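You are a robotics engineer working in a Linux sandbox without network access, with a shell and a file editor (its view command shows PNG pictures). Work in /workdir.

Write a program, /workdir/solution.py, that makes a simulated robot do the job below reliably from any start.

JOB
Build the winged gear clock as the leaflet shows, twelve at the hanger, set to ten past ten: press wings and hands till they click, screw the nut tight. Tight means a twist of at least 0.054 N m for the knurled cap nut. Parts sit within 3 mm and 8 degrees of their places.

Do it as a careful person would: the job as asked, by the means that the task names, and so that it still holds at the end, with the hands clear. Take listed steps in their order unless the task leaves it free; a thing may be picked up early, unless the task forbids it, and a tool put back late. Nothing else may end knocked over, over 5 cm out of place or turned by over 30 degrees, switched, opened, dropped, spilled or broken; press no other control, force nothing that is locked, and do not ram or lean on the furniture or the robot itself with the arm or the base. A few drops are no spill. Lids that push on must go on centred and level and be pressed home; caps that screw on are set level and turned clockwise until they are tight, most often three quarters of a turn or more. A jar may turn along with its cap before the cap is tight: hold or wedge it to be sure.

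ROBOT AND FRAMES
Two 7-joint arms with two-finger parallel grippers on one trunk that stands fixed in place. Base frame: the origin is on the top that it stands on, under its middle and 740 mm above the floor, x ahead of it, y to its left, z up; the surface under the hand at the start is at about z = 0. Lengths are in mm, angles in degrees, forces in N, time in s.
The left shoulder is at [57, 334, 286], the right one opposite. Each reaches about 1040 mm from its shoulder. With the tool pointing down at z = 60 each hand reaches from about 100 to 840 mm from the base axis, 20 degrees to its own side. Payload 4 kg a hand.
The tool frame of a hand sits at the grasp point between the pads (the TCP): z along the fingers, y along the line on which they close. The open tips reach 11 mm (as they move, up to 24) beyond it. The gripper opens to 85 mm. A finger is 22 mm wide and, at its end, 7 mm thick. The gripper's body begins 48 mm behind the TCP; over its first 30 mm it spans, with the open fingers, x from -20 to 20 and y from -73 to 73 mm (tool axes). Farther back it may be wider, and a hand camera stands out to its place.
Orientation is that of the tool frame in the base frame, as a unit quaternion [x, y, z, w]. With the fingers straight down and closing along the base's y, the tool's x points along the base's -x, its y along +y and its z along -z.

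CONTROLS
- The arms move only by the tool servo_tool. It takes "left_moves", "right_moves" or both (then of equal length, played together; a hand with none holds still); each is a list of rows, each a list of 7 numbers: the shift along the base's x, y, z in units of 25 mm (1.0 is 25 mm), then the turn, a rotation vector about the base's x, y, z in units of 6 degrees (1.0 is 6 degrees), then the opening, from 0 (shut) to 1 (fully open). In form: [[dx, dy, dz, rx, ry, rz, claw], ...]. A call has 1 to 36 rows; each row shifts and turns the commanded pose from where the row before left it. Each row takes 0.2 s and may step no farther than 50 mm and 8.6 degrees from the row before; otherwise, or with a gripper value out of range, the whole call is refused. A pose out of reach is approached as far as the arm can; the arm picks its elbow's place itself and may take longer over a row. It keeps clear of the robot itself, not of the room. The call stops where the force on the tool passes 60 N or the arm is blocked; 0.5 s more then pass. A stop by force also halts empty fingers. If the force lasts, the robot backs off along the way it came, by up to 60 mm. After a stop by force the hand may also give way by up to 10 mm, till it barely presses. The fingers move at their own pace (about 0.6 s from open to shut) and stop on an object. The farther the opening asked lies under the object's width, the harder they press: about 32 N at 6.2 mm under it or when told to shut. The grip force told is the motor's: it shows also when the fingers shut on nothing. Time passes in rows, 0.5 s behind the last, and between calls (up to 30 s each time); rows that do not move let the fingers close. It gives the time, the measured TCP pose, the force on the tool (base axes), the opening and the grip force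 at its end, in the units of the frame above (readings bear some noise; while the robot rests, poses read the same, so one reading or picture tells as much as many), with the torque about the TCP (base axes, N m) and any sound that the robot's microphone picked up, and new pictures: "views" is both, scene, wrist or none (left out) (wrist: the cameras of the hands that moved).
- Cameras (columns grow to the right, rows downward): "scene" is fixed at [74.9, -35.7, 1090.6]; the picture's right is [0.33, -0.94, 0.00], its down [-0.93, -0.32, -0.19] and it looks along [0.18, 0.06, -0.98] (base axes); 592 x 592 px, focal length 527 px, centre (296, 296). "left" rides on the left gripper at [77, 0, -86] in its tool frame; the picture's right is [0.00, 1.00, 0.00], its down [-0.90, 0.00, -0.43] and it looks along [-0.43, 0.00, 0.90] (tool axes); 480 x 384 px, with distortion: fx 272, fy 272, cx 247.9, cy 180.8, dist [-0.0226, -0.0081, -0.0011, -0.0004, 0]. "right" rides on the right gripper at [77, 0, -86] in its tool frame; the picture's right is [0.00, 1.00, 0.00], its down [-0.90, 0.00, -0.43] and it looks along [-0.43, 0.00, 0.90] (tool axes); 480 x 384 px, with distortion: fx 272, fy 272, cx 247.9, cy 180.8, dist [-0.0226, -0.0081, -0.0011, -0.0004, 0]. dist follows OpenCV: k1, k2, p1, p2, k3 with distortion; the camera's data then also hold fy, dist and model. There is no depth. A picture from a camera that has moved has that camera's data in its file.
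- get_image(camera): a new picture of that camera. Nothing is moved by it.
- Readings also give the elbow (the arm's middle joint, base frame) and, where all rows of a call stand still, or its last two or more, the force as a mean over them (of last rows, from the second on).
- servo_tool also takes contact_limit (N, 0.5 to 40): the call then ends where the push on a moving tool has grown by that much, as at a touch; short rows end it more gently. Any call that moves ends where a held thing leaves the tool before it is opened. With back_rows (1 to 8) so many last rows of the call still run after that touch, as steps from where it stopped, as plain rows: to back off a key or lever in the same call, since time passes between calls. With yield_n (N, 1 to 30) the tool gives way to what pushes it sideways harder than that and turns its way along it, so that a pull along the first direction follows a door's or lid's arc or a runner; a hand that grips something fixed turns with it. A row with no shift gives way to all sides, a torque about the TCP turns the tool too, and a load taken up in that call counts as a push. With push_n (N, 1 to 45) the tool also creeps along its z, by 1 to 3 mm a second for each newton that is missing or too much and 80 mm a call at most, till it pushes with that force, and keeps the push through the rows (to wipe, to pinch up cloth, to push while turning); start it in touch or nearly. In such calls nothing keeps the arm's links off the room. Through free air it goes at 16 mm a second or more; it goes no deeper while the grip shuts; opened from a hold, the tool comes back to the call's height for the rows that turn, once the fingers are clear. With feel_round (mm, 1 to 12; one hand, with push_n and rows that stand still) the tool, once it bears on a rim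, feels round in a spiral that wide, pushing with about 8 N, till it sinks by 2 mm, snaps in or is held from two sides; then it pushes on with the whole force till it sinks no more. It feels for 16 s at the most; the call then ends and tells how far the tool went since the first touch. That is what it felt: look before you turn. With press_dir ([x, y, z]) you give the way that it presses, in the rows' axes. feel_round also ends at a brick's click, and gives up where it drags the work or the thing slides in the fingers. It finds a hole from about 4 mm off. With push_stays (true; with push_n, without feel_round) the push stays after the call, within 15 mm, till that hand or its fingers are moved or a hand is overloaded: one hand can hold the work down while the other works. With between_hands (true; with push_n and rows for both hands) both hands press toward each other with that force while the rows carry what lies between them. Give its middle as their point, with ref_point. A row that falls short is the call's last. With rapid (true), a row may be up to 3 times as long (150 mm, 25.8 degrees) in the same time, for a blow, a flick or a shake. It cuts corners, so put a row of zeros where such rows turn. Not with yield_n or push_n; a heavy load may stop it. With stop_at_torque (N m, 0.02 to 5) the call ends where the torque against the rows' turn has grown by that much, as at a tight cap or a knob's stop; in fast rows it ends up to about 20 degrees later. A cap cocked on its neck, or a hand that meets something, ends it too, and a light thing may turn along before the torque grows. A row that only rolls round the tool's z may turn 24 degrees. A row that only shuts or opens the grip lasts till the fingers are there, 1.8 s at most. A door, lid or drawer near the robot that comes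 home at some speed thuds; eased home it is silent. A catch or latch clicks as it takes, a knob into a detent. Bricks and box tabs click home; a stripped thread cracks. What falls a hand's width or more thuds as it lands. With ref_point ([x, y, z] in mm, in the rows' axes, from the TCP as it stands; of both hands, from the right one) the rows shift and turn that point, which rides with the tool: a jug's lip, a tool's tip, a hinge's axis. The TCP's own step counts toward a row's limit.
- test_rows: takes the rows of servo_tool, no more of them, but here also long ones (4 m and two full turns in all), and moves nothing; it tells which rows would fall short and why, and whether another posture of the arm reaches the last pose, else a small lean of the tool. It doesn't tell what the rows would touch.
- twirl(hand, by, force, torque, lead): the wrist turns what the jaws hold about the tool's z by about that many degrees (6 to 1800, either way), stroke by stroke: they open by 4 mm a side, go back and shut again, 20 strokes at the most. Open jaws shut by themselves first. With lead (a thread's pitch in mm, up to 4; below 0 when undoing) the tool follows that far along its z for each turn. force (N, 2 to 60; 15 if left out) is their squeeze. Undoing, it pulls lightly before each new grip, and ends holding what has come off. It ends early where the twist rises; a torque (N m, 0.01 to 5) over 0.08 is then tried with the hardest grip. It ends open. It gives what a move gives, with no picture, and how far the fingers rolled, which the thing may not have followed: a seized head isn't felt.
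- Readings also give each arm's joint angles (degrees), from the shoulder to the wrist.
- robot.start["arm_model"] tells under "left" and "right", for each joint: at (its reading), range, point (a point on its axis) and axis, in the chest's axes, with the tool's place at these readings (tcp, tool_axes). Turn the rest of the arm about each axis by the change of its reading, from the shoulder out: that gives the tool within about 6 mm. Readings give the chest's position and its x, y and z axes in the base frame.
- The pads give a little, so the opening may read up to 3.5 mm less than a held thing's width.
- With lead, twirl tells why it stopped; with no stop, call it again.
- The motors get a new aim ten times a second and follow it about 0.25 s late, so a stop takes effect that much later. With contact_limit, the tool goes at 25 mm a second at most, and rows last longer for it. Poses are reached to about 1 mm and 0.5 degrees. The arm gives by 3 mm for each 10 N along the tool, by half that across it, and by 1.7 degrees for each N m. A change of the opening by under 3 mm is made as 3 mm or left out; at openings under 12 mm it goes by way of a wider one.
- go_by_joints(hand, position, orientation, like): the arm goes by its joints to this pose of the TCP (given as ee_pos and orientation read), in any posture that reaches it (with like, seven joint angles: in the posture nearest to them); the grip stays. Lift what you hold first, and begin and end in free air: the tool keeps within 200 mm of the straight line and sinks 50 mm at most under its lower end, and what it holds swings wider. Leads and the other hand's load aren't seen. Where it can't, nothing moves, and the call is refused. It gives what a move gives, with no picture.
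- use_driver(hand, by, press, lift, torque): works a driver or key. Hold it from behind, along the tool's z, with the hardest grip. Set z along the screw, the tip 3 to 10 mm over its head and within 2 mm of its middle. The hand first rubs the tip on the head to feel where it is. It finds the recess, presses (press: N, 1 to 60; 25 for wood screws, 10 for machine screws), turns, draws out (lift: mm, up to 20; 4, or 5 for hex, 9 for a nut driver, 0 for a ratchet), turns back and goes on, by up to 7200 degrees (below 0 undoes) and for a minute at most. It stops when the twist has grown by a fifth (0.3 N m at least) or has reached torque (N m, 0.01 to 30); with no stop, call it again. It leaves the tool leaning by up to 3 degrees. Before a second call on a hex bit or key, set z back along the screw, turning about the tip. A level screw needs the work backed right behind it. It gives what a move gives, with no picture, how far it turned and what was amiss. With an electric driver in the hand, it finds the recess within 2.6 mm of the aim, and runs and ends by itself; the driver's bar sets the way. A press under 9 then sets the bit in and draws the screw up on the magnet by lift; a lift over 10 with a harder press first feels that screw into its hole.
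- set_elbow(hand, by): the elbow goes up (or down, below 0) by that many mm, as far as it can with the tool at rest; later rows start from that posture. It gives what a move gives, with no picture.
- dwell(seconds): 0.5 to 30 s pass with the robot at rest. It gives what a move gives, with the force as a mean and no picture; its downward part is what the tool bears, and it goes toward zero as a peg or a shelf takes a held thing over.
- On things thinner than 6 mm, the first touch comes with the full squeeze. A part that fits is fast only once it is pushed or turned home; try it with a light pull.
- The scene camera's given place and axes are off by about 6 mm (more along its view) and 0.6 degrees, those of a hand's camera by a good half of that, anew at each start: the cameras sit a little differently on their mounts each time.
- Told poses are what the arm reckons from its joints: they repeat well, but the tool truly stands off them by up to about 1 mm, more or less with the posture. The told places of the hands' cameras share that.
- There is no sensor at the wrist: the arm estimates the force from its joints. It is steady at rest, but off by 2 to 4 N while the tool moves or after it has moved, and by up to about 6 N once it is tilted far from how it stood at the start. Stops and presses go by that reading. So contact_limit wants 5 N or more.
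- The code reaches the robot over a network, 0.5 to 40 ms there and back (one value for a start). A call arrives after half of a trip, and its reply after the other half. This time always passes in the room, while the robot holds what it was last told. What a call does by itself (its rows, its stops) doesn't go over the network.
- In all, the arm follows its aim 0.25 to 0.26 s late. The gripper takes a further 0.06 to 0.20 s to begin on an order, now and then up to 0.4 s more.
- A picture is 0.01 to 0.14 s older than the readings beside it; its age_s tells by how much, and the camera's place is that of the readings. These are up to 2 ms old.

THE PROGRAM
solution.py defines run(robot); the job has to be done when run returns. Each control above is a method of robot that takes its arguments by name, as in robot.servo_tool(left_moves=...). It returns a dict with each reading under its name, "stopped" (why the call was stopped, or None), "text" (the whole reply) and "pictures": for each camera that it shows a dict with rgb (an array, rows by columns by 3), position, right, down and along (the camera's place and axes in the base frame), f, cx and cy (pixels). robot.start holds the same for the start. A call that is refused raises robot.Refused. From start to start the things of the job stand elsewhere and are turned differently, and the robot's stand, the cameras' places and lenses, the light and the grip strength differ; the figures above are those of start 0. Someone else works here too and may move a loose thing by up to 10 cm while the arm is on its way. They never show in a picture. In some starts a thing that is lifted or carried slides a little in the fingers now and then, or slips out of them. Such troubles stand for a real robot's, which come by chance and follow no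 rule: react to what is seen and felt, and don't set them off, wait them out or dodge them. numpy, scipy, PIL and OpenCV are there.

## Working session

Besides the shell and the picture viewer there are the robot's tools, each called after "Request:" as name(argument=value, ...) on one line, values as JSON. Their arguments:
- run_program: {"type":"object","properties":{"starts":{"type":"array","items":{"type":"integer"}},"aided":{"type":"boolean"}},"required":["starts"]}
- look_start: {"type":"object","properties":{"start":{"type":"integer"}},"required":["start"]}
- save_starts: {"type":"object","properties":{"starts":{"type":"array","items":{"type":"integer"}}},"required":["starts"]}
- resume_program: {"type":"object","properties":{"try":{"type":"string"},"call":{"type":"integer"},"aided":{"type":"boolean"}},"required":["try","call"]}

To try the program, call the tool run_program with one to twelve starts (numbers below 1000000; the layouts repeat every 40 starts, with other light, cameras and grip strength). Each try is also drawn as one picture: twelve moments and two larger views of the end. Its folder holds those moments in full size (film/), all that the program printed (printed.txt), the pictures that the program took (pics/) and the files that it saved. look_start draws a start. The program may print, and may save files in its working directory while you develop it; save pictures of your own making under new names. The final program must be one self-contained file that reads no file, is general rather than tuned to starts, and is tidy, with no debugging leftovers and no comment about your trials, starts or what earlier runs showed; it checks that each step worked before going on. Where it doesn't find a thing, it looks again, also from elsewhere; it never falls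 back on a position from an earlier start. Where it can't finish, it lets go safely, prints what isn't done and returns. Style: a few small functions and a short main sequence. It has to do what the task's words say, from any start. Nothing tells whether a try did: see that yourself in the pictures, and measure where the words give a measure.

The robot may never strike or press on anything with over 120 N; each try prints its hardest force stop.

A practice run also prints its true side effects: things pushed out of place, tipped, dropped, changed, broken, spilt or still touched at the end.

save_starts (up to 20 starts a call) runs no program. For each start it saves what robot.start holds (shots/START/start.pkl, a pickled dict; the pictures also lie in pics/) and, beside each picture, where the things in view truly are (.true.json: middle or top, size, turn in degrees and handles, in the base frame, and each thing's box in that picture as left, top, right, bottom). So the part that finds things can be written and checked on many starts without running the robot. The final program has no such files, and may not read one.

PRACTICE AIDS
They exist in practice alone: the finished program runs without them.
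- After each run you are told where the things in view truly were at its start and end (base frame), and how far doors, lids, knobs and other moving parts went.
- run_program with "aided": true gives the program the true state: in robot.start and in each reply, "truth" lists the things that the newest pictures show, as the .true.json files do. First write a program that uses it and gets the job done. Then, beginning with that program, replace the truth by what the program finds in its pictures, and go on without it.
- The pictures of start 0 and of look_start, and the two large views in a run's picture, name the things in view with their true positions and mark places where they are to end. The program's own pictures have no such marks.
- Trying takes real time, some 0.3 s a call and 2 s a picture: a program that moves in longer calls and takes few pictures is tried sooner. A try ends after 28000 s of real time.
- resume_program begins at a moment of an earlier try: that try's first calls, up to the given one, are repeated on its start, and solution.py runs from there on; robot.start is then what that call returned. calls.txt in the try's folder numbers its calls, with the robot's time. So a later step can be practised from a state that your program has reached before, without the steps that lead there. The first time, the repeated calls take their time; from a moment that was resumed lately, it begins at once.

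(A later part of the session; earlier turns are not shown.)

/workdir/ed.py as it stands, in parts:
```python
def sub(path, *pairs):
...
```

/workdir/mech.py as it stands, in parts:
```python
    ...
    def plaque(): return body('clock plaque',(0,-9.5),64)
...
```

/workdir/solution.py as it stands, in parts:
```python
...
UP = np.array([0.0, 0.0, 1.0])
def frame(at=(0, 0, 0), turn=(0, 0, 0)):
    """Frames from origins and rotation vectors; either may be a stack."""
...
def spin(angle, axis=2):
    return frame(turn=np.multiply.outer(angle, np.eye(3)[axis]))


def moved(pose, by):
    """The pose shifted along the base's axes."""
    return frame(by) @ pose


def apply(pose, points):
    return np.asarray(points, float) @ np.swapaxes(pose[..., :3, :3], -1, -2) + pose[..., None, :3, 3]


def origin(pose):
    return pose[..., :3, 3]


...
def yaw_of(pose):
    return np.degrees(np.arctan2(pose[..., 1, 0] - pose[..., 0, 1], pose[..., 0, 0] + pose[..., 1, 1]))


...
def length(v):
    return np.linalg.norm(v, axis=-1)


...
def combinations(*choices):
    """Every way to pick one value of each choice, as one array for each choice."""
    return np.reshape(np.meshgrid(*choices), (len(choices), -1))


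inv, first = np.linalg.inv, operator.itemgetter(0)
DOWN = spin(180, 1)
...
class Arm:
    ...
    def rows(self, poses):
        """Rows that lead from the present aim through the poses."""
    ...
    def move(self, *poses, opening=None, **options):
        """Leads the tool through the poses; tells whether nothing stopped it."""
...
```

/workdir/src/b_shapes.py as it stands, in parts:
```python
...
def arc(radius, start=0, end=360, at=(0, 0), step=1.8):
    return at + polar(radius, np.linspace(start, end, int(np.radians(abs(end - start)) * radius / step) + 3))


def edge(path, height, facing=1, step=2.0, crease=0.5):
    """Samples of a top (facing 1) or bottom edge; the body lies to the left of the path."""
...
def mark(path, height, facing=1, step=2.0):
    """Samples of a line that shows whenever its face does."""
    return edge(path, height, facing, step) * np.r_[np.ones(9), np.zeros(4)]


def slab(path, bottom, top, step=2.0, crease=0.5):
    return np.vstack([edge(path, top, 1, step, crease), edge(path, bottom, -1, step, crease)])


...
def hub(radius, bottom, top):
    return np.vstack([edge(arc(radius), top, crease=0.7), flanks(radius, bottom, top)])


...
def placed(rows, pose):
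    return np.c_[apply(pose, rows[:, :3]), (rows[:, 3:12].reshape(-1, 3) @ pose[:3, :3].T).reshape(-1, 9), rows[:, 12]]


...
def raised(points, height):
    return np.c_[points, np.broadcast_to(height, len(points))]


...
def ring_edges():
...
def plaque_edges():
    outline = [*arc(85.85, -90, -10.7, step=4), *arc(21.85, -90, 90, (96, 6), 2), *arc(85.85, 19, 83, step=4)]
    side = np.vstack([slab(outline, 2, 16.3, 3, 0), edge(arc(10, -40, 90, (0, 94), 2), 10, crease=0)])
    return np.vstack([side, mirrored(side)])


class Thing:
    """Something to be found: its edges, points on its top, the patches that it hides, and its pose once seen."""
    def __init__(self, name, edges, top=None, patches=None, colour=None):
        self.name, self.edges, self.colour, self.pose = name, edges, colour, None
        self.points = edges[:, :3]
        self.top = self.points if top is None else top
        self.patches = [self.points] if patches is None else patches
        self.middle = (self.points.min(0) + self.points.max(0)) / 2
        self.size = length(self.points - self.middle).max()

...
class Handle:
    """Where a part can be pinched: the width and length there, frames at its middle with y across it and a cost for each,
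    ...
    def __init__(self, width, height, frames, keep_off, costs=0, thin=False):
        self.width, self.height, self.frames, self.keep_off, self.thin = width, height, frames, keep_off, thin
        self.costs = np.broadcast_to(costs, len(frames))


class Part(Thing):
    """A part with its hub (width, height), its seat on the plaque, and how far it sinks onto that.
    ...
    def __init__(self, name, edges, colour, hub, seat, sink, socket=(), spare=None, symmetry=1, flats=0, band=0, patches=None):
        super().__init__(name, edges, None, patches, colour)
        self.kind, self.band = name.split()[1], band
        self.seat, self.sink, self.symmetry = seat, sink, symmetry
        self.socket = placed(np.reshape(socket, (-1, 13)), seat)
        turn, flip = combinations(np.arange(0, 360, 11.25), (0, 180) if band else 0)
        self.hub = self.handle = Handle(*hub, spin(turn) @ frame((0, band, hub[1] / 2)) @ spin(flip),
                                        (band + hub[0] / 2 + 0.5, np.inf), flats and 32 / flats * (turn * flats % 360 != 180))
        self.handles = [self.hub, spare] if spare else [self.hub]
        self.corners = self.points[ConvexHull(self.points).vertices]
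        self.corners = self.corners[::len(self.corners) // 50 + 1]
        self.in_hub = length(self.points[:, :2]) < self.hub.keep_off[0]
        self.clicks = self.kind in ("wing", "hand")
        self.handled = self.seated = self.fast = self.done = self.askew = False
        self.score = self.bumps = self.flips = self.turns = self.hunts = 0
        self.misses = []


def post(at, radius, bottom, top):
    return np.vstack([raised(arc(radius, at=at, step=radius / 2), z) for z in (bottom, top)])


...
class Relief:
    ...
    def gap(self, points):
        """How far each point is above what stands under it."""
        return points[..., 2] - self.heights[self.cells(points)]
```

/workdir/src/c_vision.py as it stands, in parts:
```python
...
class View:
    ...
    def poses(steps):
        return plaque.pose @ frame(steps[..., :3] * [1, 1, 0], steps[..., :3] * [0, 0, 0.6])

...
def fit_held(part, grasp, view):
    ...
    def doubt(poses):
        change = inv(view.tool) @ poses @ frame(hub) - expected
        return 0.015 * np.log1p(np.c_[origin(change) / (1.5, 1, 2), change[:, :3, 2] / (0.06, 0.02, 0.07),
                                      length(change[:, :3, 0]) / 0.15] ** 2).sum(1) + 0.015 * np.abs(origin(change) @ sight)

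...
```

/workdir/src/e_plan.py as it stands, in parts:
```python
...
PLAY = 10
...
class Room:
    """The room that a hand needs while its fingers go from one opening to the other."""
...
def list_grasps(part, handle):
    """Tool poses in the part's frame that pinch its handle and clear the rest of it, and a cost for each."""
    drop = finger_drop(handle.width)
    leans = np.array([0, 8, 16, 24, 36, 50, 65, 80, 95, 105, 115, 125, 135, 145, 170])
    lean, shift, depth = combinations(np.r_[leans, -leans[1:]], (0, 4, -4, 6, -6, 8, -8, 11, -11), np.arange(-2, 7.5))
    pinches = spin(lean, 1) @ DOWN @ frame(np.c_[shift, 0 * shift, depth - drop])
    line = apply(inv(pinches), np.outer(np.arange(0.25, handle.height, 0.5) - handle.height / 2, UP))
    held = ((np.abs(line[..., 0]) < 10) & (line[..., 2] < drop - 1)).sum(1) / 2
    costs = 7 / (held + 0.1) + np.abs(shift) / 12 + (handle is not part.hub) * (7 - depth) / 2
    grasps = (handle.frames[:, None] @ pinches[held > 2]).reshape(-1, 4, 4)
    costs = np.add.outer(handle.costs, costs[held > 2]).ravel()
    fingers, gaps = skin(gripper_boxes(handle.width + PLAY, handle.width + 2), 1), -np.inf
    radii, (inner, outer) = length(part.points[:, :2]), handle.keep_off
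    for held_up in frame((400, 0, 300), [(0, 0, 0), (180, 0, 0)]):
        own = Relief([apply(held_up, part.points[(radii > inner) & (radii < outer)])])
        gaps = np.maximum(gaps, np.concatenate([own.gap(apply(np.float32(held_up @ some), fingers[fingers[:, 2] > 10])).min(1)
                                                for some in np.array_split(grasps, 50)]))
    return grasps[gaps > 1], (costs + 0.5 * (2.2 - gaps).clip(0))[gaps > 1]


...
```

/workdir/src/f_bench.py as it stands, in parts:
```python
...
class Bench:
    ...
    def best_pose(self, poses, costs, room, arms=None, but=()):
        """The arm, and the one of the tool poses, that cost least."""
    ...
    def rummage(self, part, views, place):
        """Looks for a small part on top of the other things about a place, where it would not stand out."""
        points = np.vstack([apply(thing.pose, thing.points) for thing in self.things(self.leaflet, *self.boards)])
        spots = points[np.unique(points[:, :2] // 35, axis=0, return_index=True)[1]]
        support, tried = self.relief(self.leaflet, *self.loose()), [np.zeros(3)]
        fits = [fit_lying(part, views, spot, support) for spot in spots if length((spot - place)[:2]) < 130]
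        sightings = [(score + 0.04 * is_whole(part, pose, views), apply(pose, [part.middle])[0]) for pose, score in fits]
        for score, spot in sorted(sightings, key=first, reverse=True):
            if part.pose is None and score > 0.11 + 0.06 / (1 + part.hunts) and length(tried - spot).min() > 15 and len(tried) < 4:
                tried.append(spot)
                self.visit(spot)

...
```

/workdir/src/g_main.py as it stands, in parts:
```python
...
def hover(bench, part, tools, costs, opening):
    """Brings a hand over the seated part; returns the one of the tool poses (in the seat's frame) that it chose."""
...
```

```bash
cd /workdir && awk 'length>123{print FILENAME":"FNR":"$0}' src/*.py
```

```text
src/b_shapes.py:82:    return np.vstack([slab(trailing, 1.5, 2.5, crease=0), slab(leading, 1.5, 2.7, crease=0), mark(rib, 3.2), hub(7.4, 3, 11.2),
src/b_shapes.py:83:                      edge(arc(7.6), 0, -1), mark(arc(2.3, step=1), 0, -1)] + [mark(line, 2.7, step=3.5) for line in sides])
src/b_shapes.py:98:                rows.append(mark(apply(spin(-30 * hour), [(side + foot, 62, 0), (side + head, 73, 0)])[:, :2], 11, step=3.5))
src/b_shapes.py:138:    def __init__(self, name, edges, colour, hub, seat, sink, socket=(), spare=None, symmetry=1, flats=0, band=0, patches=None):
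src/b_shapes.py:145:                                        (band + hub[0] / 2 + 0.5, np.inf), flats and 32 / flats * (turn * flats % 360 != 180))
src/b_shapes.py:168:    dials = [arc(52, 0, 140, (-155, 28), 8), arc(51, 0, 180, (-50, 30), 8), arc(23, at=(50, 68), step=8), arc(25, at=(150, 64), step=8)]
src/b_shapes.py:183:    return Thing("plaque", np.vstack([plaque_edges()] + [part.socket for part in parts]), raised(plan, heights)[heights > 0],
src/b_shapes.py:212:            Part("numeral ring", ring_edges(), None, (18, 11), frame((0, 0, 18)), 4, slab(arc(56.95, step=4), 2.6, 3, 5, 0),
src/c_vision.py:172:    """Ways in which a part may lie about the spot, at a tilt in that range; often just flat, on its side or upside down."""
src/c_vision.py:210:        return 0.02 * np.log1p(poses[:, 2, 3] ** 2) + 0.01 * np.log1p((length(origin(change)) ** 2 + yaw_of(change) ** 2) / 2)
src/c_vision.py:270:                                      length(change[:, :3, 0]) / 0.15] ** 2).sum(1) + 0.015 * np.abs(origin(change) @ sight)
src/e_plan.py:67:        gaps = np.maximum(gaps, np.concatenate([own.gap(apply(np.float32(held_up @ some), fingers[fingers[:, 2] > 10])).min(1)
src/e_plan.py:82:    If the part has toppled back before, the tool leans farther, though its camera then keeps it a little off the ground."""
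src/f_bench.py:92:        yaw, pitch, roll, farther = combinations(range(0, 360, 15), (0, 12, -12, 24, -24), (0, 15, -15, 28, -28), (1, 1.2, 1.5))
src/f_bench.py:163:        plaque.edges = np.vstack([plaque_edges()] + [placed(part.edges[::3], inv(last) @ part.pose) if part.seated else part.socket
src/f_bench.py:247:            if part.pose is None and score > 0.11 + 0.06 / (1 + part.hunts) and length(tried - spot).min() > 15 and len(tried) < 4:
src/f_bench.py:252:        """Looks for a missing part near a place first, and then all over the table. After a vain hunt, fainter signs will do."""
src/f_bench.py:296:        """The cheapest way to take the part and put it on its seat or on a free spot: cost, grasp and the part's last pose."""
src/f_bench.py:321:        """The arm (None if neither can), the grasp, and the part's pose on the plaque (None if it must be set down first)."""
src/f_bench.py:327:                    move = cost + toll + 0.7 * (arm is not self.arm), arm, grasp, inv(self.plaque.pose) @ end if to_seat else None
src/g_main.py:21:    """Pushes a part that is hard to take with the shut finger tips: onto its foot if it is on its side, else toward open ground."""
src/g_main.py:95:    arm.move(moved(arm.aim, 4 * over), moved(arm.aim, 10 * over), moved(arm.aim, 14 * over), opening=part.handle.width + PLAY)
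src/g_main.py:100:    """Brings the held part just over its seat, steering by the hand's camera; returns the tool's aim that seats the part."""
src/g_main.py:176:    arm, pose = bench.best_pose(moved(bench.plaque.pose @ part.seat @ tools, 2 * UP), costs, Room(opening + 6, 16), but=[part])
src/g_main.py:191:    pose = hover(bench, part, frame(part.hub.height * UP) @ spin(yaw) @ spin(lean, 1) @ DOWN @ tips, np.abs(lean) / 5, opening)
```

```bash
cd /workdir && python - <<'E'
from ed import sub
sub('src/b_shapes.py',
('''    return np.vstack([slab(trailing, 1.5, 2.5, crease=0), slab(leading, 1.5, 2.7, crease=0), mark(rib, 3.2), hub(7.4, 3, 11.2),
                      edge(arc(7.6), 0, -1), mark(arc(2.3, step=1), 0, -1)] + [mark(line, 2.7, step=3.5) for line in sides])''',
'''    return np.vstack([slab(trailing, 1.5, 2.5, crease=0), slab(leading, 1.5, 2.7, crease=0), mark(rib, 3.2),
                      hub(7.4, 3, 11.2), edge(arc(7.6), 0, -1), mark(arc(2.3, step=1), 0, -1),
                      *(mark(line, 2.7, step=3.5) for line in sides)])'''),
('''                rows.append(mark(apply(spin(-30 * hour), [(side + foot, 62, 0), (side + head, 73, 0)])[:, :2], 11, step=3.5))''',
'''                stroke = apply(spin(-30 * hour), [(side + foot, 62, 0), (side + head, 73, 0)])
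                rows.append(mark(stroke[:, :2], 11, step=3.5))'''),
('''    def __init__(self, name, edges, colour, hub, seat, sink, socket=(), spare=None, symmetry=1, flats=0, band=0, patches=None):''',
'''    def __init__(self, name, edges, colour, hub, seat, sink, socket=(), spare=None,
                 symmetry=1, flats=0, band=0, patches=None):'''),
('''        self.hub = self.handle = Handle(*hub, spin(turn) @ frame((0, band, hub[1] / 2)) @ spin(flip),
                                        (band + hub[0] / 2 + 0.5, np.inf), flats and 32 / flats * (turn * flats % 360 != 180))''',
'''        on_corner = flats and 32 / flats * (turn * flats % 360 != 180)
        self.hub = self.handle = Handle(*hub, spin(turn) @ frame((0, band, hub[1] / 2)) @ spin(flip),
                                        (band + hub[0] / 2 + 0.5, np.inf), on_corner)'''),
('''    dials = [arc(52, 0, 140, (-155, 28), 8), arc(51, 0, 180, (-50, 30), 8), arc(23, at=(50, 68), step=8), arc(25, at=(150, 64), step=8)]''',
'''    dials = [arc(52, 0, 140, (-155, 28), 8), arc(51, 0, 180, (-50, 30), 8),
             arc(23, 0, 360, (50, 68), 8), arc(25, 0, 360, (150, 64), 8)]'''),
('''    return Thing("plaque", np.vstack([plaque_edges()] + [part.socket for part in parts]), raised(plan, heights)[heights > 0],
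                 pins + [post((0, 0), 8, 21, 39), post((0, 94), 11, 4, 12)])''',
'''    return Thing("plaque", np.vstack([plaque_edges()] + [part.socket for part in parts]),
                 raised(plan, heights)[heights > 0], pins + [post((0, 0), 8, 21, 39), post((0, 94), 11, 4, 12)])'''),
('''            Part("numeral ring", ring_edges(), None, (18, 11), frame((0, 0, 18)), 4, slab(arc(56.95, step=4), 2.6, 3, 5, 0),
                 band=67, patches=sectors),''',
'''            Part("numeral ring", ring_edges(), None, (18, 11), frame((0, 0, 18)), 4,
                 slab(arc(56.95, step=4), 2.6, 3, 5, 0), band=67, patches=sectors),'''))
sub('src/c_vision.py',
('''    """Ways in which a part may lie about the spot, at a tilt in that range; often just flat, on its side or upside down."""''',
'''    """Ways in which a part may lie about the spot, at a tilt in that range; often flat, on its side or upside down."""'''),
('''        return 0.02 * np.log1p(poses[:, 2, 3] ** 2) + 0.01 * np.log1p((length(origin(change)) ** 2 + yaw_of(change) ** 2) / 2)''',
'''        moved_by = np.hypot(length(origin(change)), yaw_of(change))
        return 0.02 * np.log1p(poses[:, 2, 3] ** 2) + 0.01 * np.log1p(moved_by ** 2 / 2)'''),
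('''        return 0.015 * np.log1p(np.c_[origin(change) / (1.5, 1, 2), change[:, :3, 2] / (0.06, 0.02, 0.07),
                                      length(change[:, :3, 0]) / 0.15] ** 2).sum(1) + 0.015 * np.abs(origin(change) @ sight)''',
'''        slip = np.c_[origin(change) / (1.5, 1, 2), change[:, :3, 2] / (0.06, 0.02, 0.07), length(change[:, :3, 0]) / 0.15]
        return 0.015 * (np.log1p(slip ** 2).sum(1) + np.abs(origin(change) @ sight))'''))
sub('src/e_plan.py',
('''    radii, (inner, outer) = length(part.points[:, :2]), handle.keep_off
''','''    tips, radii, (inner, outer) = fingers[fingers[:, 2] > 10], length(part.points[:, :2]), handle.keep_off
'''),
('''own.gap(apply(np.float32(held_up @ some), fingers[fingers[:, 2] > 10])).min(1)''','''own.gap(apply(np.float32(held_up @ some), tips)).min(1)'''),
('''    If the part has toppled back before, the tool leans farther, though its camera then keeps it a little off the ground."""''',
'''    If the part has toppled back before, the tool leans farther, though its camera then keeps it off the ground."""'''))
sub('src/f_bench.py',
('''        yaw, pitch, roll, farther = combinations(range(0, 360, 15), (0, 12, -12, 24, -24), (0, 15, -15, 28, -28), (1, 1.2, 1.5))''',
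'''        yaw, pitch, roll, farther = combinations(range(0, 360, 15), (0, 12, -12, 24, -24), (0, 15, -15, 28, -28),
                                                 (1, 1.2, 1.5))'''),
('''        plaque.edges = np.vstack([plaque_edges()] + [placed(part.edges[::3], inv(last) @ part.pose) if part.seated else part.socket
                                                     for part in self.parts])''',
'''        on_it = [placed(part.edges[::3], inv(last) @ part.pose) if part.seated else part.socket for part in self.parts]
        plaque.edges = np.vstack([plaque_edges()] + on_it)'''),
('''        for score, spot in sorted(sightings, key=first, reverse=True):
            if part.pose is None and score > 0.11 + 0.06 / (1 + part.hunts) and length(tried - spot).min() > 15 and len(tried) < 4:''',
'''        enough = 0.11 + 0.06 / (1 + part.hunts)
        for score, spot in sorted(sightings, key=first, reverse=True):
            if part.pose is None and score > enough and length(tried - spot).min() > 15 and len(tried) < 4:'''),
('''        """Looks for a missing part near a place first, and then all over the table. After a vain hunt, fainter signs will do."""''',
'''        """Looks for a missing part near a place, then all over the table. After a vain hunt, fainter signs will do."""'''),
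('''        """The cheapest way to take the part and put it on its seat or on a free spot: cost, grasp and the part's last pose."""''',
'''        """The cheapest way to bring the part to its seat or to a free spot: cost, grasp and the part's last pose."""'''),
('''        """The arm (None if neither can), the grasp, and the part's pose on the plaque (None if it must be set down first)."""''',
'''        """The arm (None if neither can), the grasp, and the seat on the plaque (None if the grasp suits none)."""'''),
('''                    move = cost + toll + 0.7 * (arm is not self.arm), arm, grasp, inv(self.plaque.pose) @ end if to_seat else None
                    best = min(best, move, key=first)''',
'''                    seat = inv(self.plaque.pose) @ end if to_seat else None
                    best = min(best, (cost + toll + 0.7 * (arm is not self.arm), arm, grasp, seat), key=first)'''))
sub('src/g_main.py',
('''    """Pushes a part that is hard to take with the shut finger tips: onto its foot if it is on its side, else toward open ground."""''',
'''    """Pushes a part that is hard to take with the shut fingers: onto its foot if on its side, else to open ground."""'''),
('''    arm.move(moved(arm.aim, 4 * over), moved(arm.aim, 10 * over), moved(arm.aim, 14 * over), opening=part.handle.width + PLAY)''',
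'''    arm.move(*moved(arm.aim, np.outer((4, 10, 14), over)), opening=part.handle.width + PLAY)'''),
('''    """Brings the held part just over its seat, steering by the hand's camera; returns the tool's aim that seats the part."""''',
'''    """Brings the held part just over its seat, steering by the hand's camera; returns the tool's aim that seats it."""'''),
('''    arm, pose = bench.best_pose(moved(bench.plaque.pose @ part.seat @ tools, 2 * UP), costs, Room(opening + 6, 16), but=[part])''',
'''    poses = moved(bench.plaque.pose @ part.seat @ tools, 2 * UP)
    arm, pose = bench.best_pose(poses, costs, Room(opening + 6, 16), but=[part])'''),
('''    pose = hover(bench, part, frame(part.hub.height * UP) @ spin(yaw) @ spin(lean, 1) @ DOWN @ tips, np.abs(lean) / 5, opening)''',
'''    tools = frame(part.hub.height * UP) @ spin(yaw) @ spin(lean, 1) @ DOWN @ tips
    pose = hover(bench, part, tools, np.abs(lean) / 5, opening)'''))
E
awk 'length>123{print FILENAME":"FNR":"$0}' src/*.py; ./mk.sh && (time timeout 550 python t62.py) 2>&1 | tail -20; ./mk.sh clean; tail -5 solution.py
```

```text
1633 solution.py
023_start753 black gear (43, 44) NOT FOUND 0.11 False [-0.95 -0.15 -0.16] 132/124
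023_start753 black gear (43, 44, 45, 46) 0.15 [-0.42 -0.1   1.39] 128/124 | plan ('left', False)
023_start734 hour hand (174, 175, 176, 177) 0.20 [-0.28 -1.14  7.79] 25/180 | plan None
023_start734 hour hand (186, 187) 0.24 [-0.38 -1.39  8.06] 26/180 | plan None
023_start734 hour hand (186, 187, 188, 189) 0.20 [ 0.2  -1.08  7.23] 27/180 | plan None
023_start734 hour hand (195, 196, 197, 198) 0.19 [ 0.37 -1.15  6.89] 27/180 | plan None
023_start740 minute hand (292, 293, 294, 295) 0.26 [-0.5   0.72  0.94] 23/24 | plan ('left', False)
023_start740 minute hand (278, 279, 280, 281) 0.25 [-0.16  0.14  0.83] 33/33 | plan ('right', False)
023_start721 hour hand (266, 267, 268, 269) NOT FOUND 0.30 False [ 0.12 -1.28  2.32] 0/177
023_start721 hour hand (483, 484, 485, 486) 0.31 [1.24 1.06 2.11] 1/177 | plan None
023_start721 hour hand (499, 500, 501, 502) 0.30 [1.13 0.2  1.59] 175/177 | plan ('right', False)
022_start711 minute hand (245, 246) 0.23 [0.77 0.71 2.72] 107/108 | plan ('left', False)
022_start711 minute hand (255, 256, 257, 258) 0.22 [0.6  0.36 1.94] 108/108 | plan ('left', False)
022_start690 verdigris gear (133, 140, 170, 191) NOT FOUND 0.15 True [-0.09 -1.24  1.39] 94/94
022_start695 hour hand (312, 313, 314, 315) 0.27 [-0.54  0.46 -0.53] 154/166 | plan None

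real	1m44.723s
user	1m44.190s
sys	0m0.750s
1507 solution.py
    except (Setback, robot.Refused) as setback:
        print(setback)
    bench.stand_back()
    undone = [part.name for part in bench.parts if not part.done or part.askew]
    print("Not done: " + ", ".join(undone) if undone else "The clock is built.")
```

Request:
run_program(starts=[760,806,847,889,931,973,1016,1061,1103,1147,1192,1235], aided=false)

```text
start 760: the program ran to its end; ended at 1974 s after 956 calls; force stops 0; side effects: none; picture: runs/024_start760/film.png
truly, at the start (base frame, mm): clock plaque middle [245.0, 97.0, 32.0], turned 28.0 degrees; numeral ring middle [218.0, 439.0, 13.0], turned -86.0 degrees; large brass gear middle [332.0, -297.0, 14.0], turned 14.0 degrees; copper gear middle [230.0, -189.0, 14.0], turned 2.0 degrees; steel gear middle [362.0, -214.0, 14.0], turned -90.0 degrees; verdigris gear middle [240.0, -293.0, 14.0], turned -90.0 degrees; small black gear middle [219.0, -244.0, 14.0], turned -147.0 degrees; hour hand middle [286.0, -118.0, 8.0], turned 40.0 degrees; minute hand middle [497.0, -181.0, 5.0], turned -99.0 degrees; left wing middle [394.0, 494.0, 12.0], turned -87.0 degrees; right wing middle [422.0, 335.0, 14.0], turned 23.0 degrees; knurled cap nut middle [400.0, -301.0, 15.0], turned -171.0 degrees; clock leaflet middle [614.0, 109.0, 133.0], turned -88.0 degrees; ring board middle [294.0, 370.0, 4.0], turned -83.0 degrees; ledger paper pad middle [630.0, 560.0, 6.0], turned -93.0 degrees; gear board middle [340.0, -235.0, 4.0], turned -90.0 degrees
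truly, at the end (base frame, mm): clock plaque middle [246.0, 97.0, 32.0], turned 28.0 degrees; numeral ring middle [249.0, 89.0, 23.0], turned 27.0 degrees; large brass gear middle [218.0, 90.0, 28.0], turned 148.0 degrees; copper gear middle [267.0, 118.0, 28.0], turned 29.0 degrees; steel gear middle [266.0, 58.0, 28.0], turned 28.0 degrees; verdigris gear middle [230.0, 119.0, 32.0], turned -154.0 degrees; small black gear middle [287.0, 74.0, 32.0], turned -93.0 degrees; hour hand middle [231.0, 91.0, 43.0], turned 84.0 degrees; minute hand middle [265.0, 114.0, 51.0], turned -33.0 degrees; left wing middle [130.0, 50.0, 24.0], turned 29.0 degrees; right wing middle [347.0, 167.0, 24.0], turned 29.0 degrees; knurled cap nut middle [250.0, 89.0, 62.0], turned -139.0 degrees
minute hand: it has slipped out of the fingers
minute hand: it has slipped out of the fingers
The clock is built.

start 806: the program ran to its end; ended at 1381 s after 714 calls; force stops 0; side effects: none; picture: runs/024_start806/film.png
truly, at the start (base frame, mm): clock plaque middle [358.0, -233.0, 32.0], turned -123.0 degrees; numeral ring middle [204.0, 52.0, 13.0], turned -140.0 degrees; large brass gear middle [356.0, -623.0, 14.0], turned -174.0 degrees; copper gear middle [243.0, -437.0, 14.0], turned 154.0 degrees; steel gear middle [341.0, -562.0, 14.0], turned -149.0 degrees; verdigris gear middle [249.0, -625.0, 14.0], turned -131.0 degrees; small black gear middle [227.0, -529.0, 14.0], turned -95.0 degrees; hour hand middle [288.0, -498.0, 12.0], turned 175.0 degrees; minute hand middle [434.0, -486.0, 12.0], turned 140.0 degrees; left wing middle [380.0, 183.0, 14.0], turned 1.0 degrees; right wing middle [431.0, 46.0, 14.0], turned 17.0 degrees; knurled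 cap nut middle [489.0, -620.0, 7.0], turned 3.0 degrees; gear board middle [327.0, -537.0, 4.0], turned -95.0 degrees; floral paper pad middle [630.0, -625.0, 6.0], turned -88.0 degrees; clock leaflet middle [628.0, -210.0, 133.0], turned -91.0 degrees; ring board middle [338.0, 67.0, 4.0], turned -77.0 degrees
truly, at the end (base frame, mm): clock plaque middle [358.0, -232.0, 32.0], turned -123.0 degrees; numeral ring middle [350.0, -227.0, 23.0], turned -122.0 degrees; large brass gear middle [379.0, -214.0, 28.0], turned -123.0 degrees; copper gear middle [348.0, -261.0, 28.0], turned 91.0 degrees; steel gear middle [321.0, -208.0, 28.0], turned -43.0 degrees; verdigris gear middle [382.0, -245.0, 32.0], turned -27.0 degrees; small black gear middle [310.0, -232.0, 32.0], turned 27.0 degrees; hour hand middle [368.0, -221.0, 43.0], turned -70.0 degrees; minute hand middle [348.0, -257.0, 51.0], turned 175.0 degrees; left wing middle [437.0, -137.0, 24.0], turned -124.0 degrees; right wing middle [300.0, -343.0, 24.0], turned -125.0 degrees; knurled cap nut middle [350.0, -228.0, 62.0], turned 23.0 degrees; gear board middle [327.0, -537.0, 4.0], turned -95.0 degrees
The clock is built.

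start 847: the program ran to its end; ended at 1313 s after 656 calls; force stops 0; side effects: none; picture: runs/024_start847/film.png
truly, at the start (base frame, mm): clock plaque middle [351.0, 100.0, 32.0], turned 46.0 degrees; numeral ring middle [217.0, 469.0, 13.0], turned -116.0 degrees; large brass gear middle [310.0, -239.0, 14.0], turned 72.0 degrees; copper gear middle [200.0, -118.0, 14.0], turned -92.0 degrees; steel gear middle [341.0, -178.0, 14.0], turned -89.0 degrees; verdigris gear middle [308.0, -300.0, 10.0], turned -47.0 degrees; small black gear middle [249.0, -206.0, 14.0], turned -167.0 degrees; hour hand middle [279.0, -151.0, 12.0], turned -179.0 degrees; minute hand middle [400.0, -136.0, 12.0], turned -179.0 degrees; left wing middle [425.0, 508.0, 10.0], turned -27.0 degrees; right wing middle [399.0, 373.0, 14.0], turned -33.0 degrees; knurled cap nut middle [392.0, -281.0, 15.0], turned -156.0 degrees; gear board middle [321.0, -187.0, 4.0], turned -89.0 degrees; clock leaflet middle [631.0, 91.0, 133.0], turned -91.0 degrees; ring board middle [292.0, 379.0, 4.0], turned -85.0 degrees; floral paper pad middle [630.0, -275.0, 6.0], turned -88.0 degrees
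truly, at the end (base frame, mm): clock plaque middle [350.0, 100.0, 32.0], turned 46.0 degrees; numeral ring middle [356.0, 94.0, 23.0], turned 46.0 degrees; large brass gear middle [326.0, 85.0, 28.0], turned 98.0 degrees; copper gear middle [365.0, 127.0, 28.0], turned -99.0 degrees; steel gear middle [382.0, 69.0, 28.0], turned -144.0 degrees; verdigris gear middle [329.0, 117.0, 32.0], turned 137.0 degrees; small black gear middle [396.0, 91.0, 32.0], turned 104.0 degrees; hour hand middle [338.0, 91.0, 43.0], turned 100.0 degrees; minute hand middle [364.0, 123.0, 51.0], turned -15.0 degrees; left wing middle [254.0, 22.0, 24.0], turned 46.0 degrees; right wing middle [427.0, 198.0, 24.0], turned 46.0 degrees; knurled cap nut middle [357.0, 94.0, 62.0], turned -89.0 degrees
The clock is built.

start 889: the program ran to its end; ended at 1420 s after 722 calls; force stops 0; side effects: none; picture: runs/024_start889/film.png
truly, at the start (base frame, mm): clock plaque middle [270.0, -248.0, 32.0], turned -74.0 degrees; numeral ring middle [216.0, 160.0, 13.0], turned -33.0 degrees; large brass gear middle [324.0, -587.0, 14.0], turned -100.0 degrees; copper gear middle [230.0, -443.0, 14.0], turned -119.0 degrees; steel gear middle [335.0, -525.0, 14.0], turned -100.0 degrees; verdigris gear middle [246.0, -570.0, 14.0], turned -24.0 degrees; small black gear middle [215.0, -512.0, 14.0], turned -100.0 degrees; hour hand middle [278.0, -486.0, 12.0], turned 170.0 degrees; minute hand middle [378.0, -449.0, 12.0], turned 49.0 degrees; left wing middle [401.0, 140.0, 14.0], turned -92.0 degrees; right wing middle [382.0, 26.0, 14.0], turned -91.0 degrees; knurled cap nut middle [391.0, -625.0, 15.0], turned 19.0 degrees; ring board middle [294.0, 82.0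, 4.0], turned -91.0 degrees; gear board middle [314.0, -529.0, 4.0], turned -100.0 degrees; floral paper pad middle [630.0, -625.0, 6.0], turned -88.0 degrees; clock leaflet middle [617.0, -171.0, 133.0], turned -86.0 degrees
truly, at the end (base frame, mm): clock plaque middle [269.0, -248.0, 32.0], turned -74.0 degrees; numeral ring middle [262.0, -251.0, 23.0], turned -73.0 degrees; large brass gear middle [269.0, -220.0, 28.0], turned 47.0 degrees; copper gear middle [286.0, -274.0, 28.0], turned -74.0 degrees; steel gear middle [227.0, -261.0, 28.0], turned -74.0 degrees; verdigris gear middle [295.0, -238.0, 32.0], turned 15.0 degrees; small black gear middle [239.0, -284.0, 32.0], turned -74.0 degrees; hour hand middle [267.0, -233.0, 43.0], turned -18.0 degrees; minute hand middle [283.0, -271.0, 51.0], turned -133.0 degrees; left wing middle [248.0, -126.0, 24.0], turned -74.0 degrees; right wing middle [317.0, -363.0, 24.0], turned -75.0 degrees; knurled cap nut middle [261.0, -251.0, 62.0], turned 143.0 degrees; gear board middle [314.0, -529.0, 4.0], turned -100.0 degrees
The clock is built.

start 931: the program ran to its end; ended at 1314 s after 647 calls; force stops 0; side effects: none; picture: runs/024_start931/film.png
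truly, at the start (base frame, mm): clock plaque middle [355.0, -242.0, 32.0], turned -172.0 degrees; numeral ring middle [186.0, 58.0, 13.0], turned -23.0 degrees; large brass gear middle [373.0, -606.0, 14.0], turned 108.0 degrees; copper gear middle [272.0, -434.0, 14.0], turned 83.0 degrees; steel gear middle [387.0, -523.0, 14.0], turned 124.0 degrees; verdigris gear middle [283.0, -620.0, 14.0], turned -70.0 degrees; small black gear middle [256.0, -529.0, 14.0], turned -93.0 degrees; hour hand middle [360.0, -433.0, 12.0], turned -23.0 degrees; minute hand middle [450.0, -439.0, 12.0], turned 41.0 degrees; left wing middle [354.0, 136.0, 14.0], turned -133.0 degrees; right wing middle [431.0, 16.0, 14.0], turned 24.0 degrees; knurled cap nut middle [492.0, -562.0, 15.0], turned -118.0 degrees; ring board middle [325.0, 62.0, 4.0], turned -86.0 degrees; gear board middle [356.0, -534.0, 4.0], turned -93.0 degrees; clock leaflet middle [622.0, -229.0, 133.0], turned -92.0 degrees; floral paper pad middle [630.0, -625.0, 6.0], turned -88.0 degrees
truly, at the end (base frame, mm): clock plaque middle [355.0, -243.0, 32.0], turned -172.0 degrees; numeral ring middle [354.0, -235.0, 23.0], turned -172.0 degrees; large brass gear middle [383.0, -246.0, 28.0], turned -172.0 degrees; copper gear middle [328.0, -256.0, 28.0], turned 117.0 degrees; steel gear middle [349.0, -199.0, 28.0], turned -174.0 degrees; verdigris gear middle [362.0, -269.0, 32.0], turned 98.0 degrees; small black gear middle [324.0, -208.0, 32.0], turned -82.0 degrees; hour hand middle [371.0, -242.0, 43.0], turned -114.0 degrees; minute hand middle [331.0, -252.0, 51.0], turned 128.0 degrees; left wing middle [479.0, -239.0, 24.0], turned -172.0 degrees; right wing middle [235.0, -274.0, 24.0],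 turned -172.0 degrees; knurled cap nut middle [354.0, -234.0, 62.0], turned -41.0 degrees; gear board middle [356.0, -534.0, 4.0], turned -93.0 degrees
The clock is built.

start 973: the program ran to its end; ended at 1347 s after 687 calls; force stops 0; side effects: none; picture: runs/024_start973/film.png
truly, at the start (base frame, mm): clock plaque middle [255.0, 82.0, 32.0], turned -55.0 degrees; numeral ring middle [229.0, 401.0, 13.0], turned -18.0 degrees; large brass gear middle [328.0, -327.0, 13.0], turned -81.0 degrees; copper gear middle [226.0, -157.0, 14.0], turned -94.0 degrees; steel gear middle [359.0, -200.0, 14.0], turned 0.0 degrees; verdigris gear middle [218.0, -314.0, 14.0], turned -157.0 degrees; small black gear middle [248.0, -243.0, 14.0], turned -3.0 degrees; hour hand middle [315.0, -148.0, 12.0], turned -20.0 degrees; minute hand middle [381.0, -127.0, 12.0], turned 5.0 degrees; left wing middle [450.0, 466.0, 14.0], turned -118.0 degrees; right wing middle [406.0, 337.0, 14.0], turned 33.0 degrees; knurled cap nut middle [445.0, -313.0, 15.0], turned 93.0 degrees; ring board middle [323.0, 417.0, 4.0], turned -97.0 degrees; clock leaflet middle [618.0, 42.0, 133.0], turned -88.0 degrees; gear board middle [321.0, -223.0, 4.0], turned -94.0 degrees; ledger paper pad middle [630.0, 560.0, 6.0], turned -93.0 degrees
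truly, at the end (base frame, mm): clock plaque middle [256.0, 81.0, 32.0], turned -55.0 degrees; numeral ring middle [249.0, 76.0, 23.0], turned -55.0 degrees; large brass gear middle [246.0, 107.0, 28.0], turned 125.0 degrees; copper gear middle [280.0, 62.0, 28.0], turned -54.0 degrees; steel gear middle [219.0, 55.0, 28.0], turned 23.0 degrees; verdigris gear middle [277.0, 99.0, 32.0], turned -55.0 degrees; small black gear middle [238.0, 37.0, 32.0], turned 5.0 degrees; hour hand middle [249.0, 94.0, 43.0], turned -1.0 degrees; minute hand middle [275.0, 64.0, 51.0], turned -114.0 degrees; left wing middle [197.0, 190.0, 24.0], turned -57.0 degrees; right wing middle [338.0, -11.0, 24.0], turned -53.0 degrees; knurled cap nut middle [249.0, 76.0, 62.0], turned 95.0 degrees
The clock is built.

start 1016: the program ran to its end; ended at 1478 s after 736 calls; force stops 0; side effects: none; picture: runs/024_start1016/film.png
truly, at the start (base frame, mm): clock plaque middle [368.0, 134.0, 32.0], turned 174.0 degrees; large brass gear middle [353.0, -341.0, 11.0], turned 169.0 degrees; copper gear middle [279.0, -179.0, 14.0], turned -176.0 degrees; steel gear middle [350.0, -281.0, 14.0], turned 97.0 degrees; verdigris gear middle [249.0, -313.0, 14.0], turned -38.0 degrees; small black gear middle [197.0, -279.0, 14.0], turned -92.0 degrees; hour hand middle [298.0, -114.0, 12.0], turned 11.0 degrees; minute hand middle [416.0, -172.0, 12.0], turned 156.0 degrees; left wing middle [465.0, 484.0, 14.0], turned -109.0 degrees; right wing middle [469.0, 351.0, 14.0], turned -6.0 degrees; knurled cap nut middle [456.0, -339.0, 9.0], turned -148.0 degrees; ring board middle [361.0, 383.0, 4.0], turned -88.0 degrees; clock leaflet middle [629.0, 76.0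, 133.0], turned -89.0 degrees; gear board middle [320.0, -222.0, 4.0], turned -94.0 degrees; ledger paper pad middle [630.0, 560.0, 6.0], turned -93.0 degrees; floral paper pad middle [630.0, -325.0, 6.0], turned -88.0 degrees
truly, at the end (base frame, mm): clock plaque middle [368.0, 134.0, 32.0], turned 174.0 degrees; numeral ring middle [369.0, 142.0, 23.0], turned 174.0 degrees; large brass gear middle [395.0, 124.0, 28.0], turned 175.0 degrees; copper gear middle [338.0, 128.0, 28.0], turned -113.0 degrees; steel gear middle [373.0, 178.0, 28.0], turned 173.0 degrees; verdigris gear middle [368.0, 106.0, 32.0], turned -95.0 degrees; small black gear middle [347.0, 175.0, 32.0], turned -126.0 degrees; hour hand middle [383.0, 130.0, 43.0], turned -131.0 degrees; minute hand middle [342.0, 131.0, 51.0], turned 112.0 degrees; left wing middle [489.0, 107.0, 24.0], turned 174.0 degrees; right wing middle [244.0, 132.0, 24.0], turned 175.0 degrees
cap nut: it is not in the fingers
The clock is built.

start 1061: the program ran to its end; ended at 1341 s after 675 calls; force stops 0; side effects: none; picture: runs/024_start1061/film.png
truly, at the start (base frame, mm): clock plaque middle [214.0, 113.0, 32.0], turned 136.0 degrees; numeral ring middle [189.0, 482.0, 13.0], turned 73.0 degrees; large brass gear middle [248.0, -268.0, 14.0], turned 6.0 degrees; copper gear middle [145.0, -108.0, 14.0], turned 109.0 degrees; steel gear middle [278.0, -161.0, 14.0], turned 80.0 degrees; small black gear middle [165.0, -183.0, 14.0], turned -92.0 degrees; hour hand middle [224.0, -148.0, 12.0], turned 178.0 degrees; minute hand middle [374.0, -142.0, 12.0], turned -38.0 degrees; left wing middle [387.0, 435.0, 14.0], turned -86.0 degrees; right wing middle [402.0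, 340.0, 14.0], turned 10.0 degrees; knurled cap nut middle [389.0, -248.0, 15.0], turned -67.0 degrees; clock leaflet middle [571.0, 103.0, 133.0], turned -87.0 degrees; ring board middle [280.0, 405.0, 4.0], turned -90.0 degrees; gear board middle [265.0, -186.0, 4.0], turned -92.0 degrees; ledger paper pad middle [580.0, 610.0, 6.0], turned -93.0 degrees; floral paper pad middle [580.0, -275.0, 6.0], turned -88.0 degrees
truly, at the end (base frame, mm): clock plaque middle [216.0, 115.0, 32.0], turned 135.0 degrees; numeral ring middle [222.0, 121.0, 23.0], turned 135.0 degrees; large brass gear middle [230.0, 90.0, 28.0], turned 75.0 degrees; copper gear middle [189.0, 130.0, 28.0], turned 135.0 degrees; steel gear middle [247.0, 146.0, 28.0], turned 134.0 degrees; verdigris gear middle [199.0, 94.0, 32.0], turned -45.0 degrees; small black gear middle [225.0, 161.0, 32.0], turned -76.0 degrees; hour hand middle [225.0, 103.0, 43.0], turned -169.0 degrees; minute hand middle [193.0, 128.0, 51.0], turned 77.0 degrees; left wing middle [293.0, 18.0, 24.0], turned 134.0 degrees; right wing middle [118.0, 192.0, 24.0], turned 137.0 degrees; knurled cap nut middle [222.0, 121.0, 62.0], turned -10.0 degrees
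The clock is built.

start 1103: the program ran to its end; ended at 1406 s after 714 calls; force stops 0; side effects: none; picture: runs/024_start1103/film.png
truly, at the start (base frame, mm): clock plaque middle [304.0, -241.0, 32.0], turned 51.0 degrees; numeral ring middle [189.0, 26.0, 12.0], turned 157.0 degrees; large brass gear middle [379.0, -607.0, 14.0], turned 114.0 degrees; copper gear middle [222.0, -464.0, 14.0], turned 78.0 degrees; steel gear middle [367.0, -541.0, 14.0], turned 21.0 degrees; verdigris gear middle [270.0, -623.0, 14.0], turned 73.0 degrees; small black gear middle [232.0, -549.0, 14.0], turned -90.0 degrees; hour hand middle [289.0, -456.0, 12.0], turned 50.0 degrees; minute hand middle [492.0, -446.0, 4.0], turned -1.0 degrees; left wing middle [393.0, 146.0, 14.0], turned 128.0 degrees; right wing middle [433.0, 22.0, 14.0], turned 30.0 degrees; knurled cap nut middle [486.0, -635.0, 9.0], turned -81.0 degrees; clock leaflet middle [625.0, -240.0, 133.0], turned -90.0 degrees; gear board middle [332.0, -548.0, 4.0], turned -90.0 degrees; floral paper pad middle [630.0, -625.0, 6.0], turned -88.0 degrees; ring board middle [342.0, 72.0, 4.0], turned -89.0 degrees
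truly, at the end (base frame, mm): clock plaque middle [304.0, -241.0, 32.0], turned 51.0 degrees; numeral ring middle [311.0, -246.0, 23.0], turned 51.0 degrees; large brass gear middle [281.0, -258.0, 28.0], turned 171.0 degrees; copper gear middle [317.0, -213.0, 28.0], turned -165.0 degrees; steel gear middle [339.0, -269.0, 28.0], turned 141.0 degrees; verdigris gear middle [281.0, -226.0, 32.0], turned 140.0 degrees; small black gear middle [351.0, -246.0, 32.0], turned -38.0 degrees; hour hand middle [293.0, -251.0, 43.0], turned 104.0 degrees; minute hand middle [316.0, -217.0, 51.0], turned -9.0 degrees; left wing middle [215.0, -327.0, 24.0], turned 50.0 degrees; right wing middle [371.0, -137.0, 24.0], turned 52.0 degrees; knurled cap nut middle [311.0, -246.0, 62.0], turned 113.0 degrees; gear board middle [332.0, -548.0, 4.0], turned -90.0 degrees
cap nut: it is not in the fingers
The clock is built.

start 1147: the program ran to its end; ended at 1410 s after 707 calls; force stops 0; side effects: none; picture: runs/024_start1147/film.png
truly, at the start (base frame, mm): clock plaque middle [242.0, -237.0, 32.0], turned 75.0 degrees; numeral ring middle [199.0, 181.0, 13.0], turned -75.0 degrees; large brass gear middle [342.0, -633.0, 12.0], turned -40.0 degrees; copper gear middle [238.0, -476.0, 14.0], turned -84.0 degrees; steel gear middle [339.0, -536.0, 14.0], turned -17.0 degrees; verdigris gear middle [237.0, -585.0, 14.0], turned -111.0 degrees; small black gear middle [244.0, -534.0, 14.0], turned -84.0 degrees; hour hand middle [285.0, -458.0, 12.0], turned 10.0 degrees; minute hand middle [422.0, -476.0, 12.0], turned 8.0 degrees; left wing middle [408.0, 136.0, 14.0], turned -96.0 degrees; right wing middle [334.0, 6.0, 14.0], turned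 -40.0 degrees; knurled cap nut middle [476.0, -648.0, 7.0], turned 101.0 degrees; clock leaflet middle [585.0, -111.0, 133.0], turned -88.0 degrees; gear board middle [343.0, -524.0, 4.0], turned -84.0 degrees; floral paper pad middle [630.0, -625.0, 6.0], turned -88.0 degrees; ledger paper pad middle [630.0, 260.0, 6.0], turned -93.0 degrees
truly, at the end (base frame, mm): clock plaque middle [243.0, -237.0, 32.0], turned 75.0 degrees; numeral ring middle [250.0, -238.0, 23.0], turned 75.0 degrees; large brass gear middle [229.0, -262.0, 28.0], turned -44.0 degrees; copper gear middle [242.0, -206.0, 28.0], turned 3.0 degrees; steel gear middle [286.0, -247.0, 28.0], turned -14.0 degrees; verdigris gear middle [216.0, -232.0, 32.0], turned -14.0 degrees; small black gear middle [287.0, -221.0, 32.0], turned 104.0 degrees; hour hand middle [237.0, -251.0, 43.0], turned 132.0 degrees; minute hand middle [243.0, -211.0, 51.0], turned 16.0 degrees; left wing middle [198.0, -352.0, 24.0], turned 75.0 degrees; right wing middle [260.0, -114.0, 24.0], turned 77.0 degrees; knurled cap nut middle [251.0, -239.0, 62.0], turned -118.0 degrees; gear board middle [343.0, -524.0, 4.0], turned -84.0 degrees
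The clock is built.

start 1192: the program ran to its end; ended at 1378 s after 675 calls; force stops 0; side effects: none; picture: runs/024_start1192/film.png
truly, at the start (base frame, mm): clock plaque middle [267.0, 89.0, 32.0], turned 158.0 degrees; numeral ring middle [223.0, 331.0, 13.0], turned 17.0 degrees; large brass gear middle [290.0, -289.0, 14.0], turned 9.0 degrees; copper gear middle [192.0, -133.0, 14.0], turned -55.0 degrees; steel gear middle [355.0, -230.0, 14.0], turned 16.0 degrees; verdigris gear middle [205.0, -282.0, 14.0], turned -94.0 degrees; small black gear middle [197.0, -192.0, 14.0], turned -155.0 degrees; hour hand middle [269.0, -191.0, 12.0], turned 176.0 degrees; minute hand middle [414.0, -153.0, 12.0], turned -113.0 degrees; left wing middle [397.0, 488.0, 12.0], turned -84.0 degrees; right wing middle [487.0, 327.0, 11.0], turned -93.0 degrees; knurled cap nut middle [434.0, -337.0, 15.0], turned 60.0 degrees; clock leaflet middle [610.0, 58.0, 133.0], turned -88.0 degrees; gear board middle [309.0, -230.0, 4.0], turned -94.0 degrees; ring board middle [332.0, 374.0, 4.0], turned -88.0 degrees
truly, at the end (base frame, mm): clock plaque middle [267.0, 89.0, 32.0], turned 158.0 degrees; numeral ring middle [271.0, 98.0, 23.0], turned 159.0 degrees; large brass gear middle [289.0, 72.0, 28.0], turned -22.0 degrees; copper gear middle [236.0, 93.0, 28.0], turned 85.0 degrees; steel gear middle [284.0, 130.0, 28.0], turned 156.0 degrees; verdigris gear middle [259.0, 63.0, 32.0], turned -112.0 degrees; small black gear middle [258.0, 135.0, 32.0], turned -82.0 degrees; hour hand middle [280.0, 82.0, 43.0], turned -147.0 degrees; minute hand middle [241.0, 92.0, 51.0], turned 100.0 degrees; left wing middle [376.0, 30.0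, 24.0], turned 158.0 degrees; right wing middle [147.0, 123.0, 24.0], turned 159.0 degrees; knurled cap nut middle [270.0, 97.0, 62.0], turned 125.0 degrees
The clock is built.

start 1235: the program ran to its end; ended at 1284 s after 651 calls; force stops 0; side effects: none; picture: runs/024_start1235/film.png
truly, at the start (base frame, mm): clock plaque middle [285.0, 77.0, 32.0], turned -136.0 degrees; numeral ring middle [249.0, 482.0, 13.0], turned -79.0 degrees; large brass gear middle [309.0, -323.0, 14.0], turned 130.0 degrees; copper gear middle [193.0, -158.0, 14.0], turned -119.0 degrees; steel gear middle [362.0, -227.0, 14.0], turned 153.0 degrees; verdigris gear middle [218.0, -293.0, 14.0], turned -86.0 degrees; small black gear middle [214.0, -235.0, 14.0], turned -86.0 degrees; hour hand middle [269.0, -195.0, 12.0], turned -176.0 degrees; minute hand middle [422.0, -142.0, 12.0], turned 116.0 degrees; left wing middle [460.0, 472.0, 14.0], turned -81.0 degrees; right wing middle [435.0, 348.0, 14.0], turned 34.0 degrees; knurled cap nut middle [487.0, -326.0, 7.0], turned -156.0 degrees; gear board middle [314.0, -228.0, 4.0], turned -86.0 degrees; clock leaflet middle [610.0, 94.0, 133.0], turned -91.0 degrees; ring board middle [327.0, 415.0, 4.0], turned -97.0 degrees; floral paper pad middle [630.0, -325.0, 6.0], turned -88.0 degrees
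truly, at the end (base frame, mm): clock plaque middle [286.0, 77.0, 32.0], turned -135.0 degrees; numeral ring middle [281.0, 82.0, 23.0], turned -136.0 degrees; large brass gear middle [311.0, 91.0, 28.0], turned 165.0 degrees; copper gear middle [272.0, 50.0, 28.0], turned 153.0 degrees; steel gear middle [256.0, 108.0, 28.0], turned 134.0 degrees; verdigris gear middle [308.0, 59.0, 32.0], turned -137.0 degrees; small black gear middle [241.0, 86.0, 32.0], turned -136.0 degrees; hour hand middle [299.0, 85.0, 43.0], turned -83.0 degrees; minute hand middle [273.0, 54.0, 51.0], turned 165.0 degrees; left wing middle [384.0, 153.0, 24.0], turned -137.0 degrees; right wing middle [208.0, -20.0, 24.0], turned -136.0 degrees; knurled cap nut middle [281.0, 83.0, 62.0], turned -94.0 degrees
The clock is built.
```

```bash
cd /workdir && ls runs | tail -14 && ls runs/024_start1016 && ls runs/024_start1016/film && ls runs/024_start1016/pics | tail -8 && cat runs/024_start1016/printed.txt && tail -22 runs/024_start1016/calls.txt | cut -c1-260; cat t44.py; cat src/[a-g]_*.py | cmp - solution.py && echo clean && cp solution.py sol_024.py
```

```text
023_start750
023_start753
024_start1016
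024_start1061
024_start1103
024_start1147
024_start1192
024_start1235
024_start760
024_start806
024_start847
024_start889
024_start931
024_start973
calls.txt
film
film.png
pics
printed.txt
solution.py
00_0s.png
01_42s.png
02_98s.png
03_142s.png
04_215s.png
05_309s.png
06_481s.png
07_675s.png
08_881s.png
09_1032s.png
10_1210s.png
11_1478s.png
766_right.json
766_right.png
769_right.json
769_right.png
784_right.json
784_right.png
787_right.json
787_right.png
cap nut: it is not in the fingers
The clock is built.
715 1269.1 s servo_tool
716 1270.3 s servo_tool
717 1271.2 s servo_tool
718 1272.9 s servo_tool
719 1333.9 s twirl
720 1403.9 s twirl
721 1441.7 s twirl
722 1452.6 s twirl
723 1453.3 s servo_tool
724 1454.0 s servo_tool
725 1458.2 s go_by_joints
726 1459.6 s servo_tool
727 1459.6 s get_image
728 1464.1 s go_by_joints
729 1465.0 s servo_tool
730 1465.0 s get_image
731 1468.5 s go_by_joints
732 1471.5 s go_by_joints
733 1474.9 s go_by_joints
734 1475.8 s servo_tool
735 1476.7 s go_by_joints
736 1477.6 s servo_tool
import pickle,sys,numpy as np
from dev import wrap
want={'hour hand':55,'minute hand':-60,'left wing':0,'right wing':0}
for run in sys.argv[1:]:
    L=pickle.load(open(f'runs/{run}/log.pkl','rb'))['log']; print(run); T={}
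    o={k:[] for k in want}
    for i,l in enumerate(L):
        T.update({t['name']:t for t in l['truth']})
        for t in l['truth']:
            n=t['name']
            if n in want and (l['name'].startswith(n+'/put_on') or n in l['seated']):
                e=int(wrap(t['yaw']-T['clock plaque']['yaw']-want[n])); tag=l['name'].split('/')[-1][:4] if l['name'].startswith(n) else l['name'][:3]+':'
                if l['name'].startswith(n) or not o[n] or abs(e-o[n][-1][1])>1: o[n].append((tag,e,i,t['centre'][2]))
    for n in want: print('  ',n[:6],' '.join('%s%+d'%(a,b) for a,b,i,z in o[n]))
clean
```

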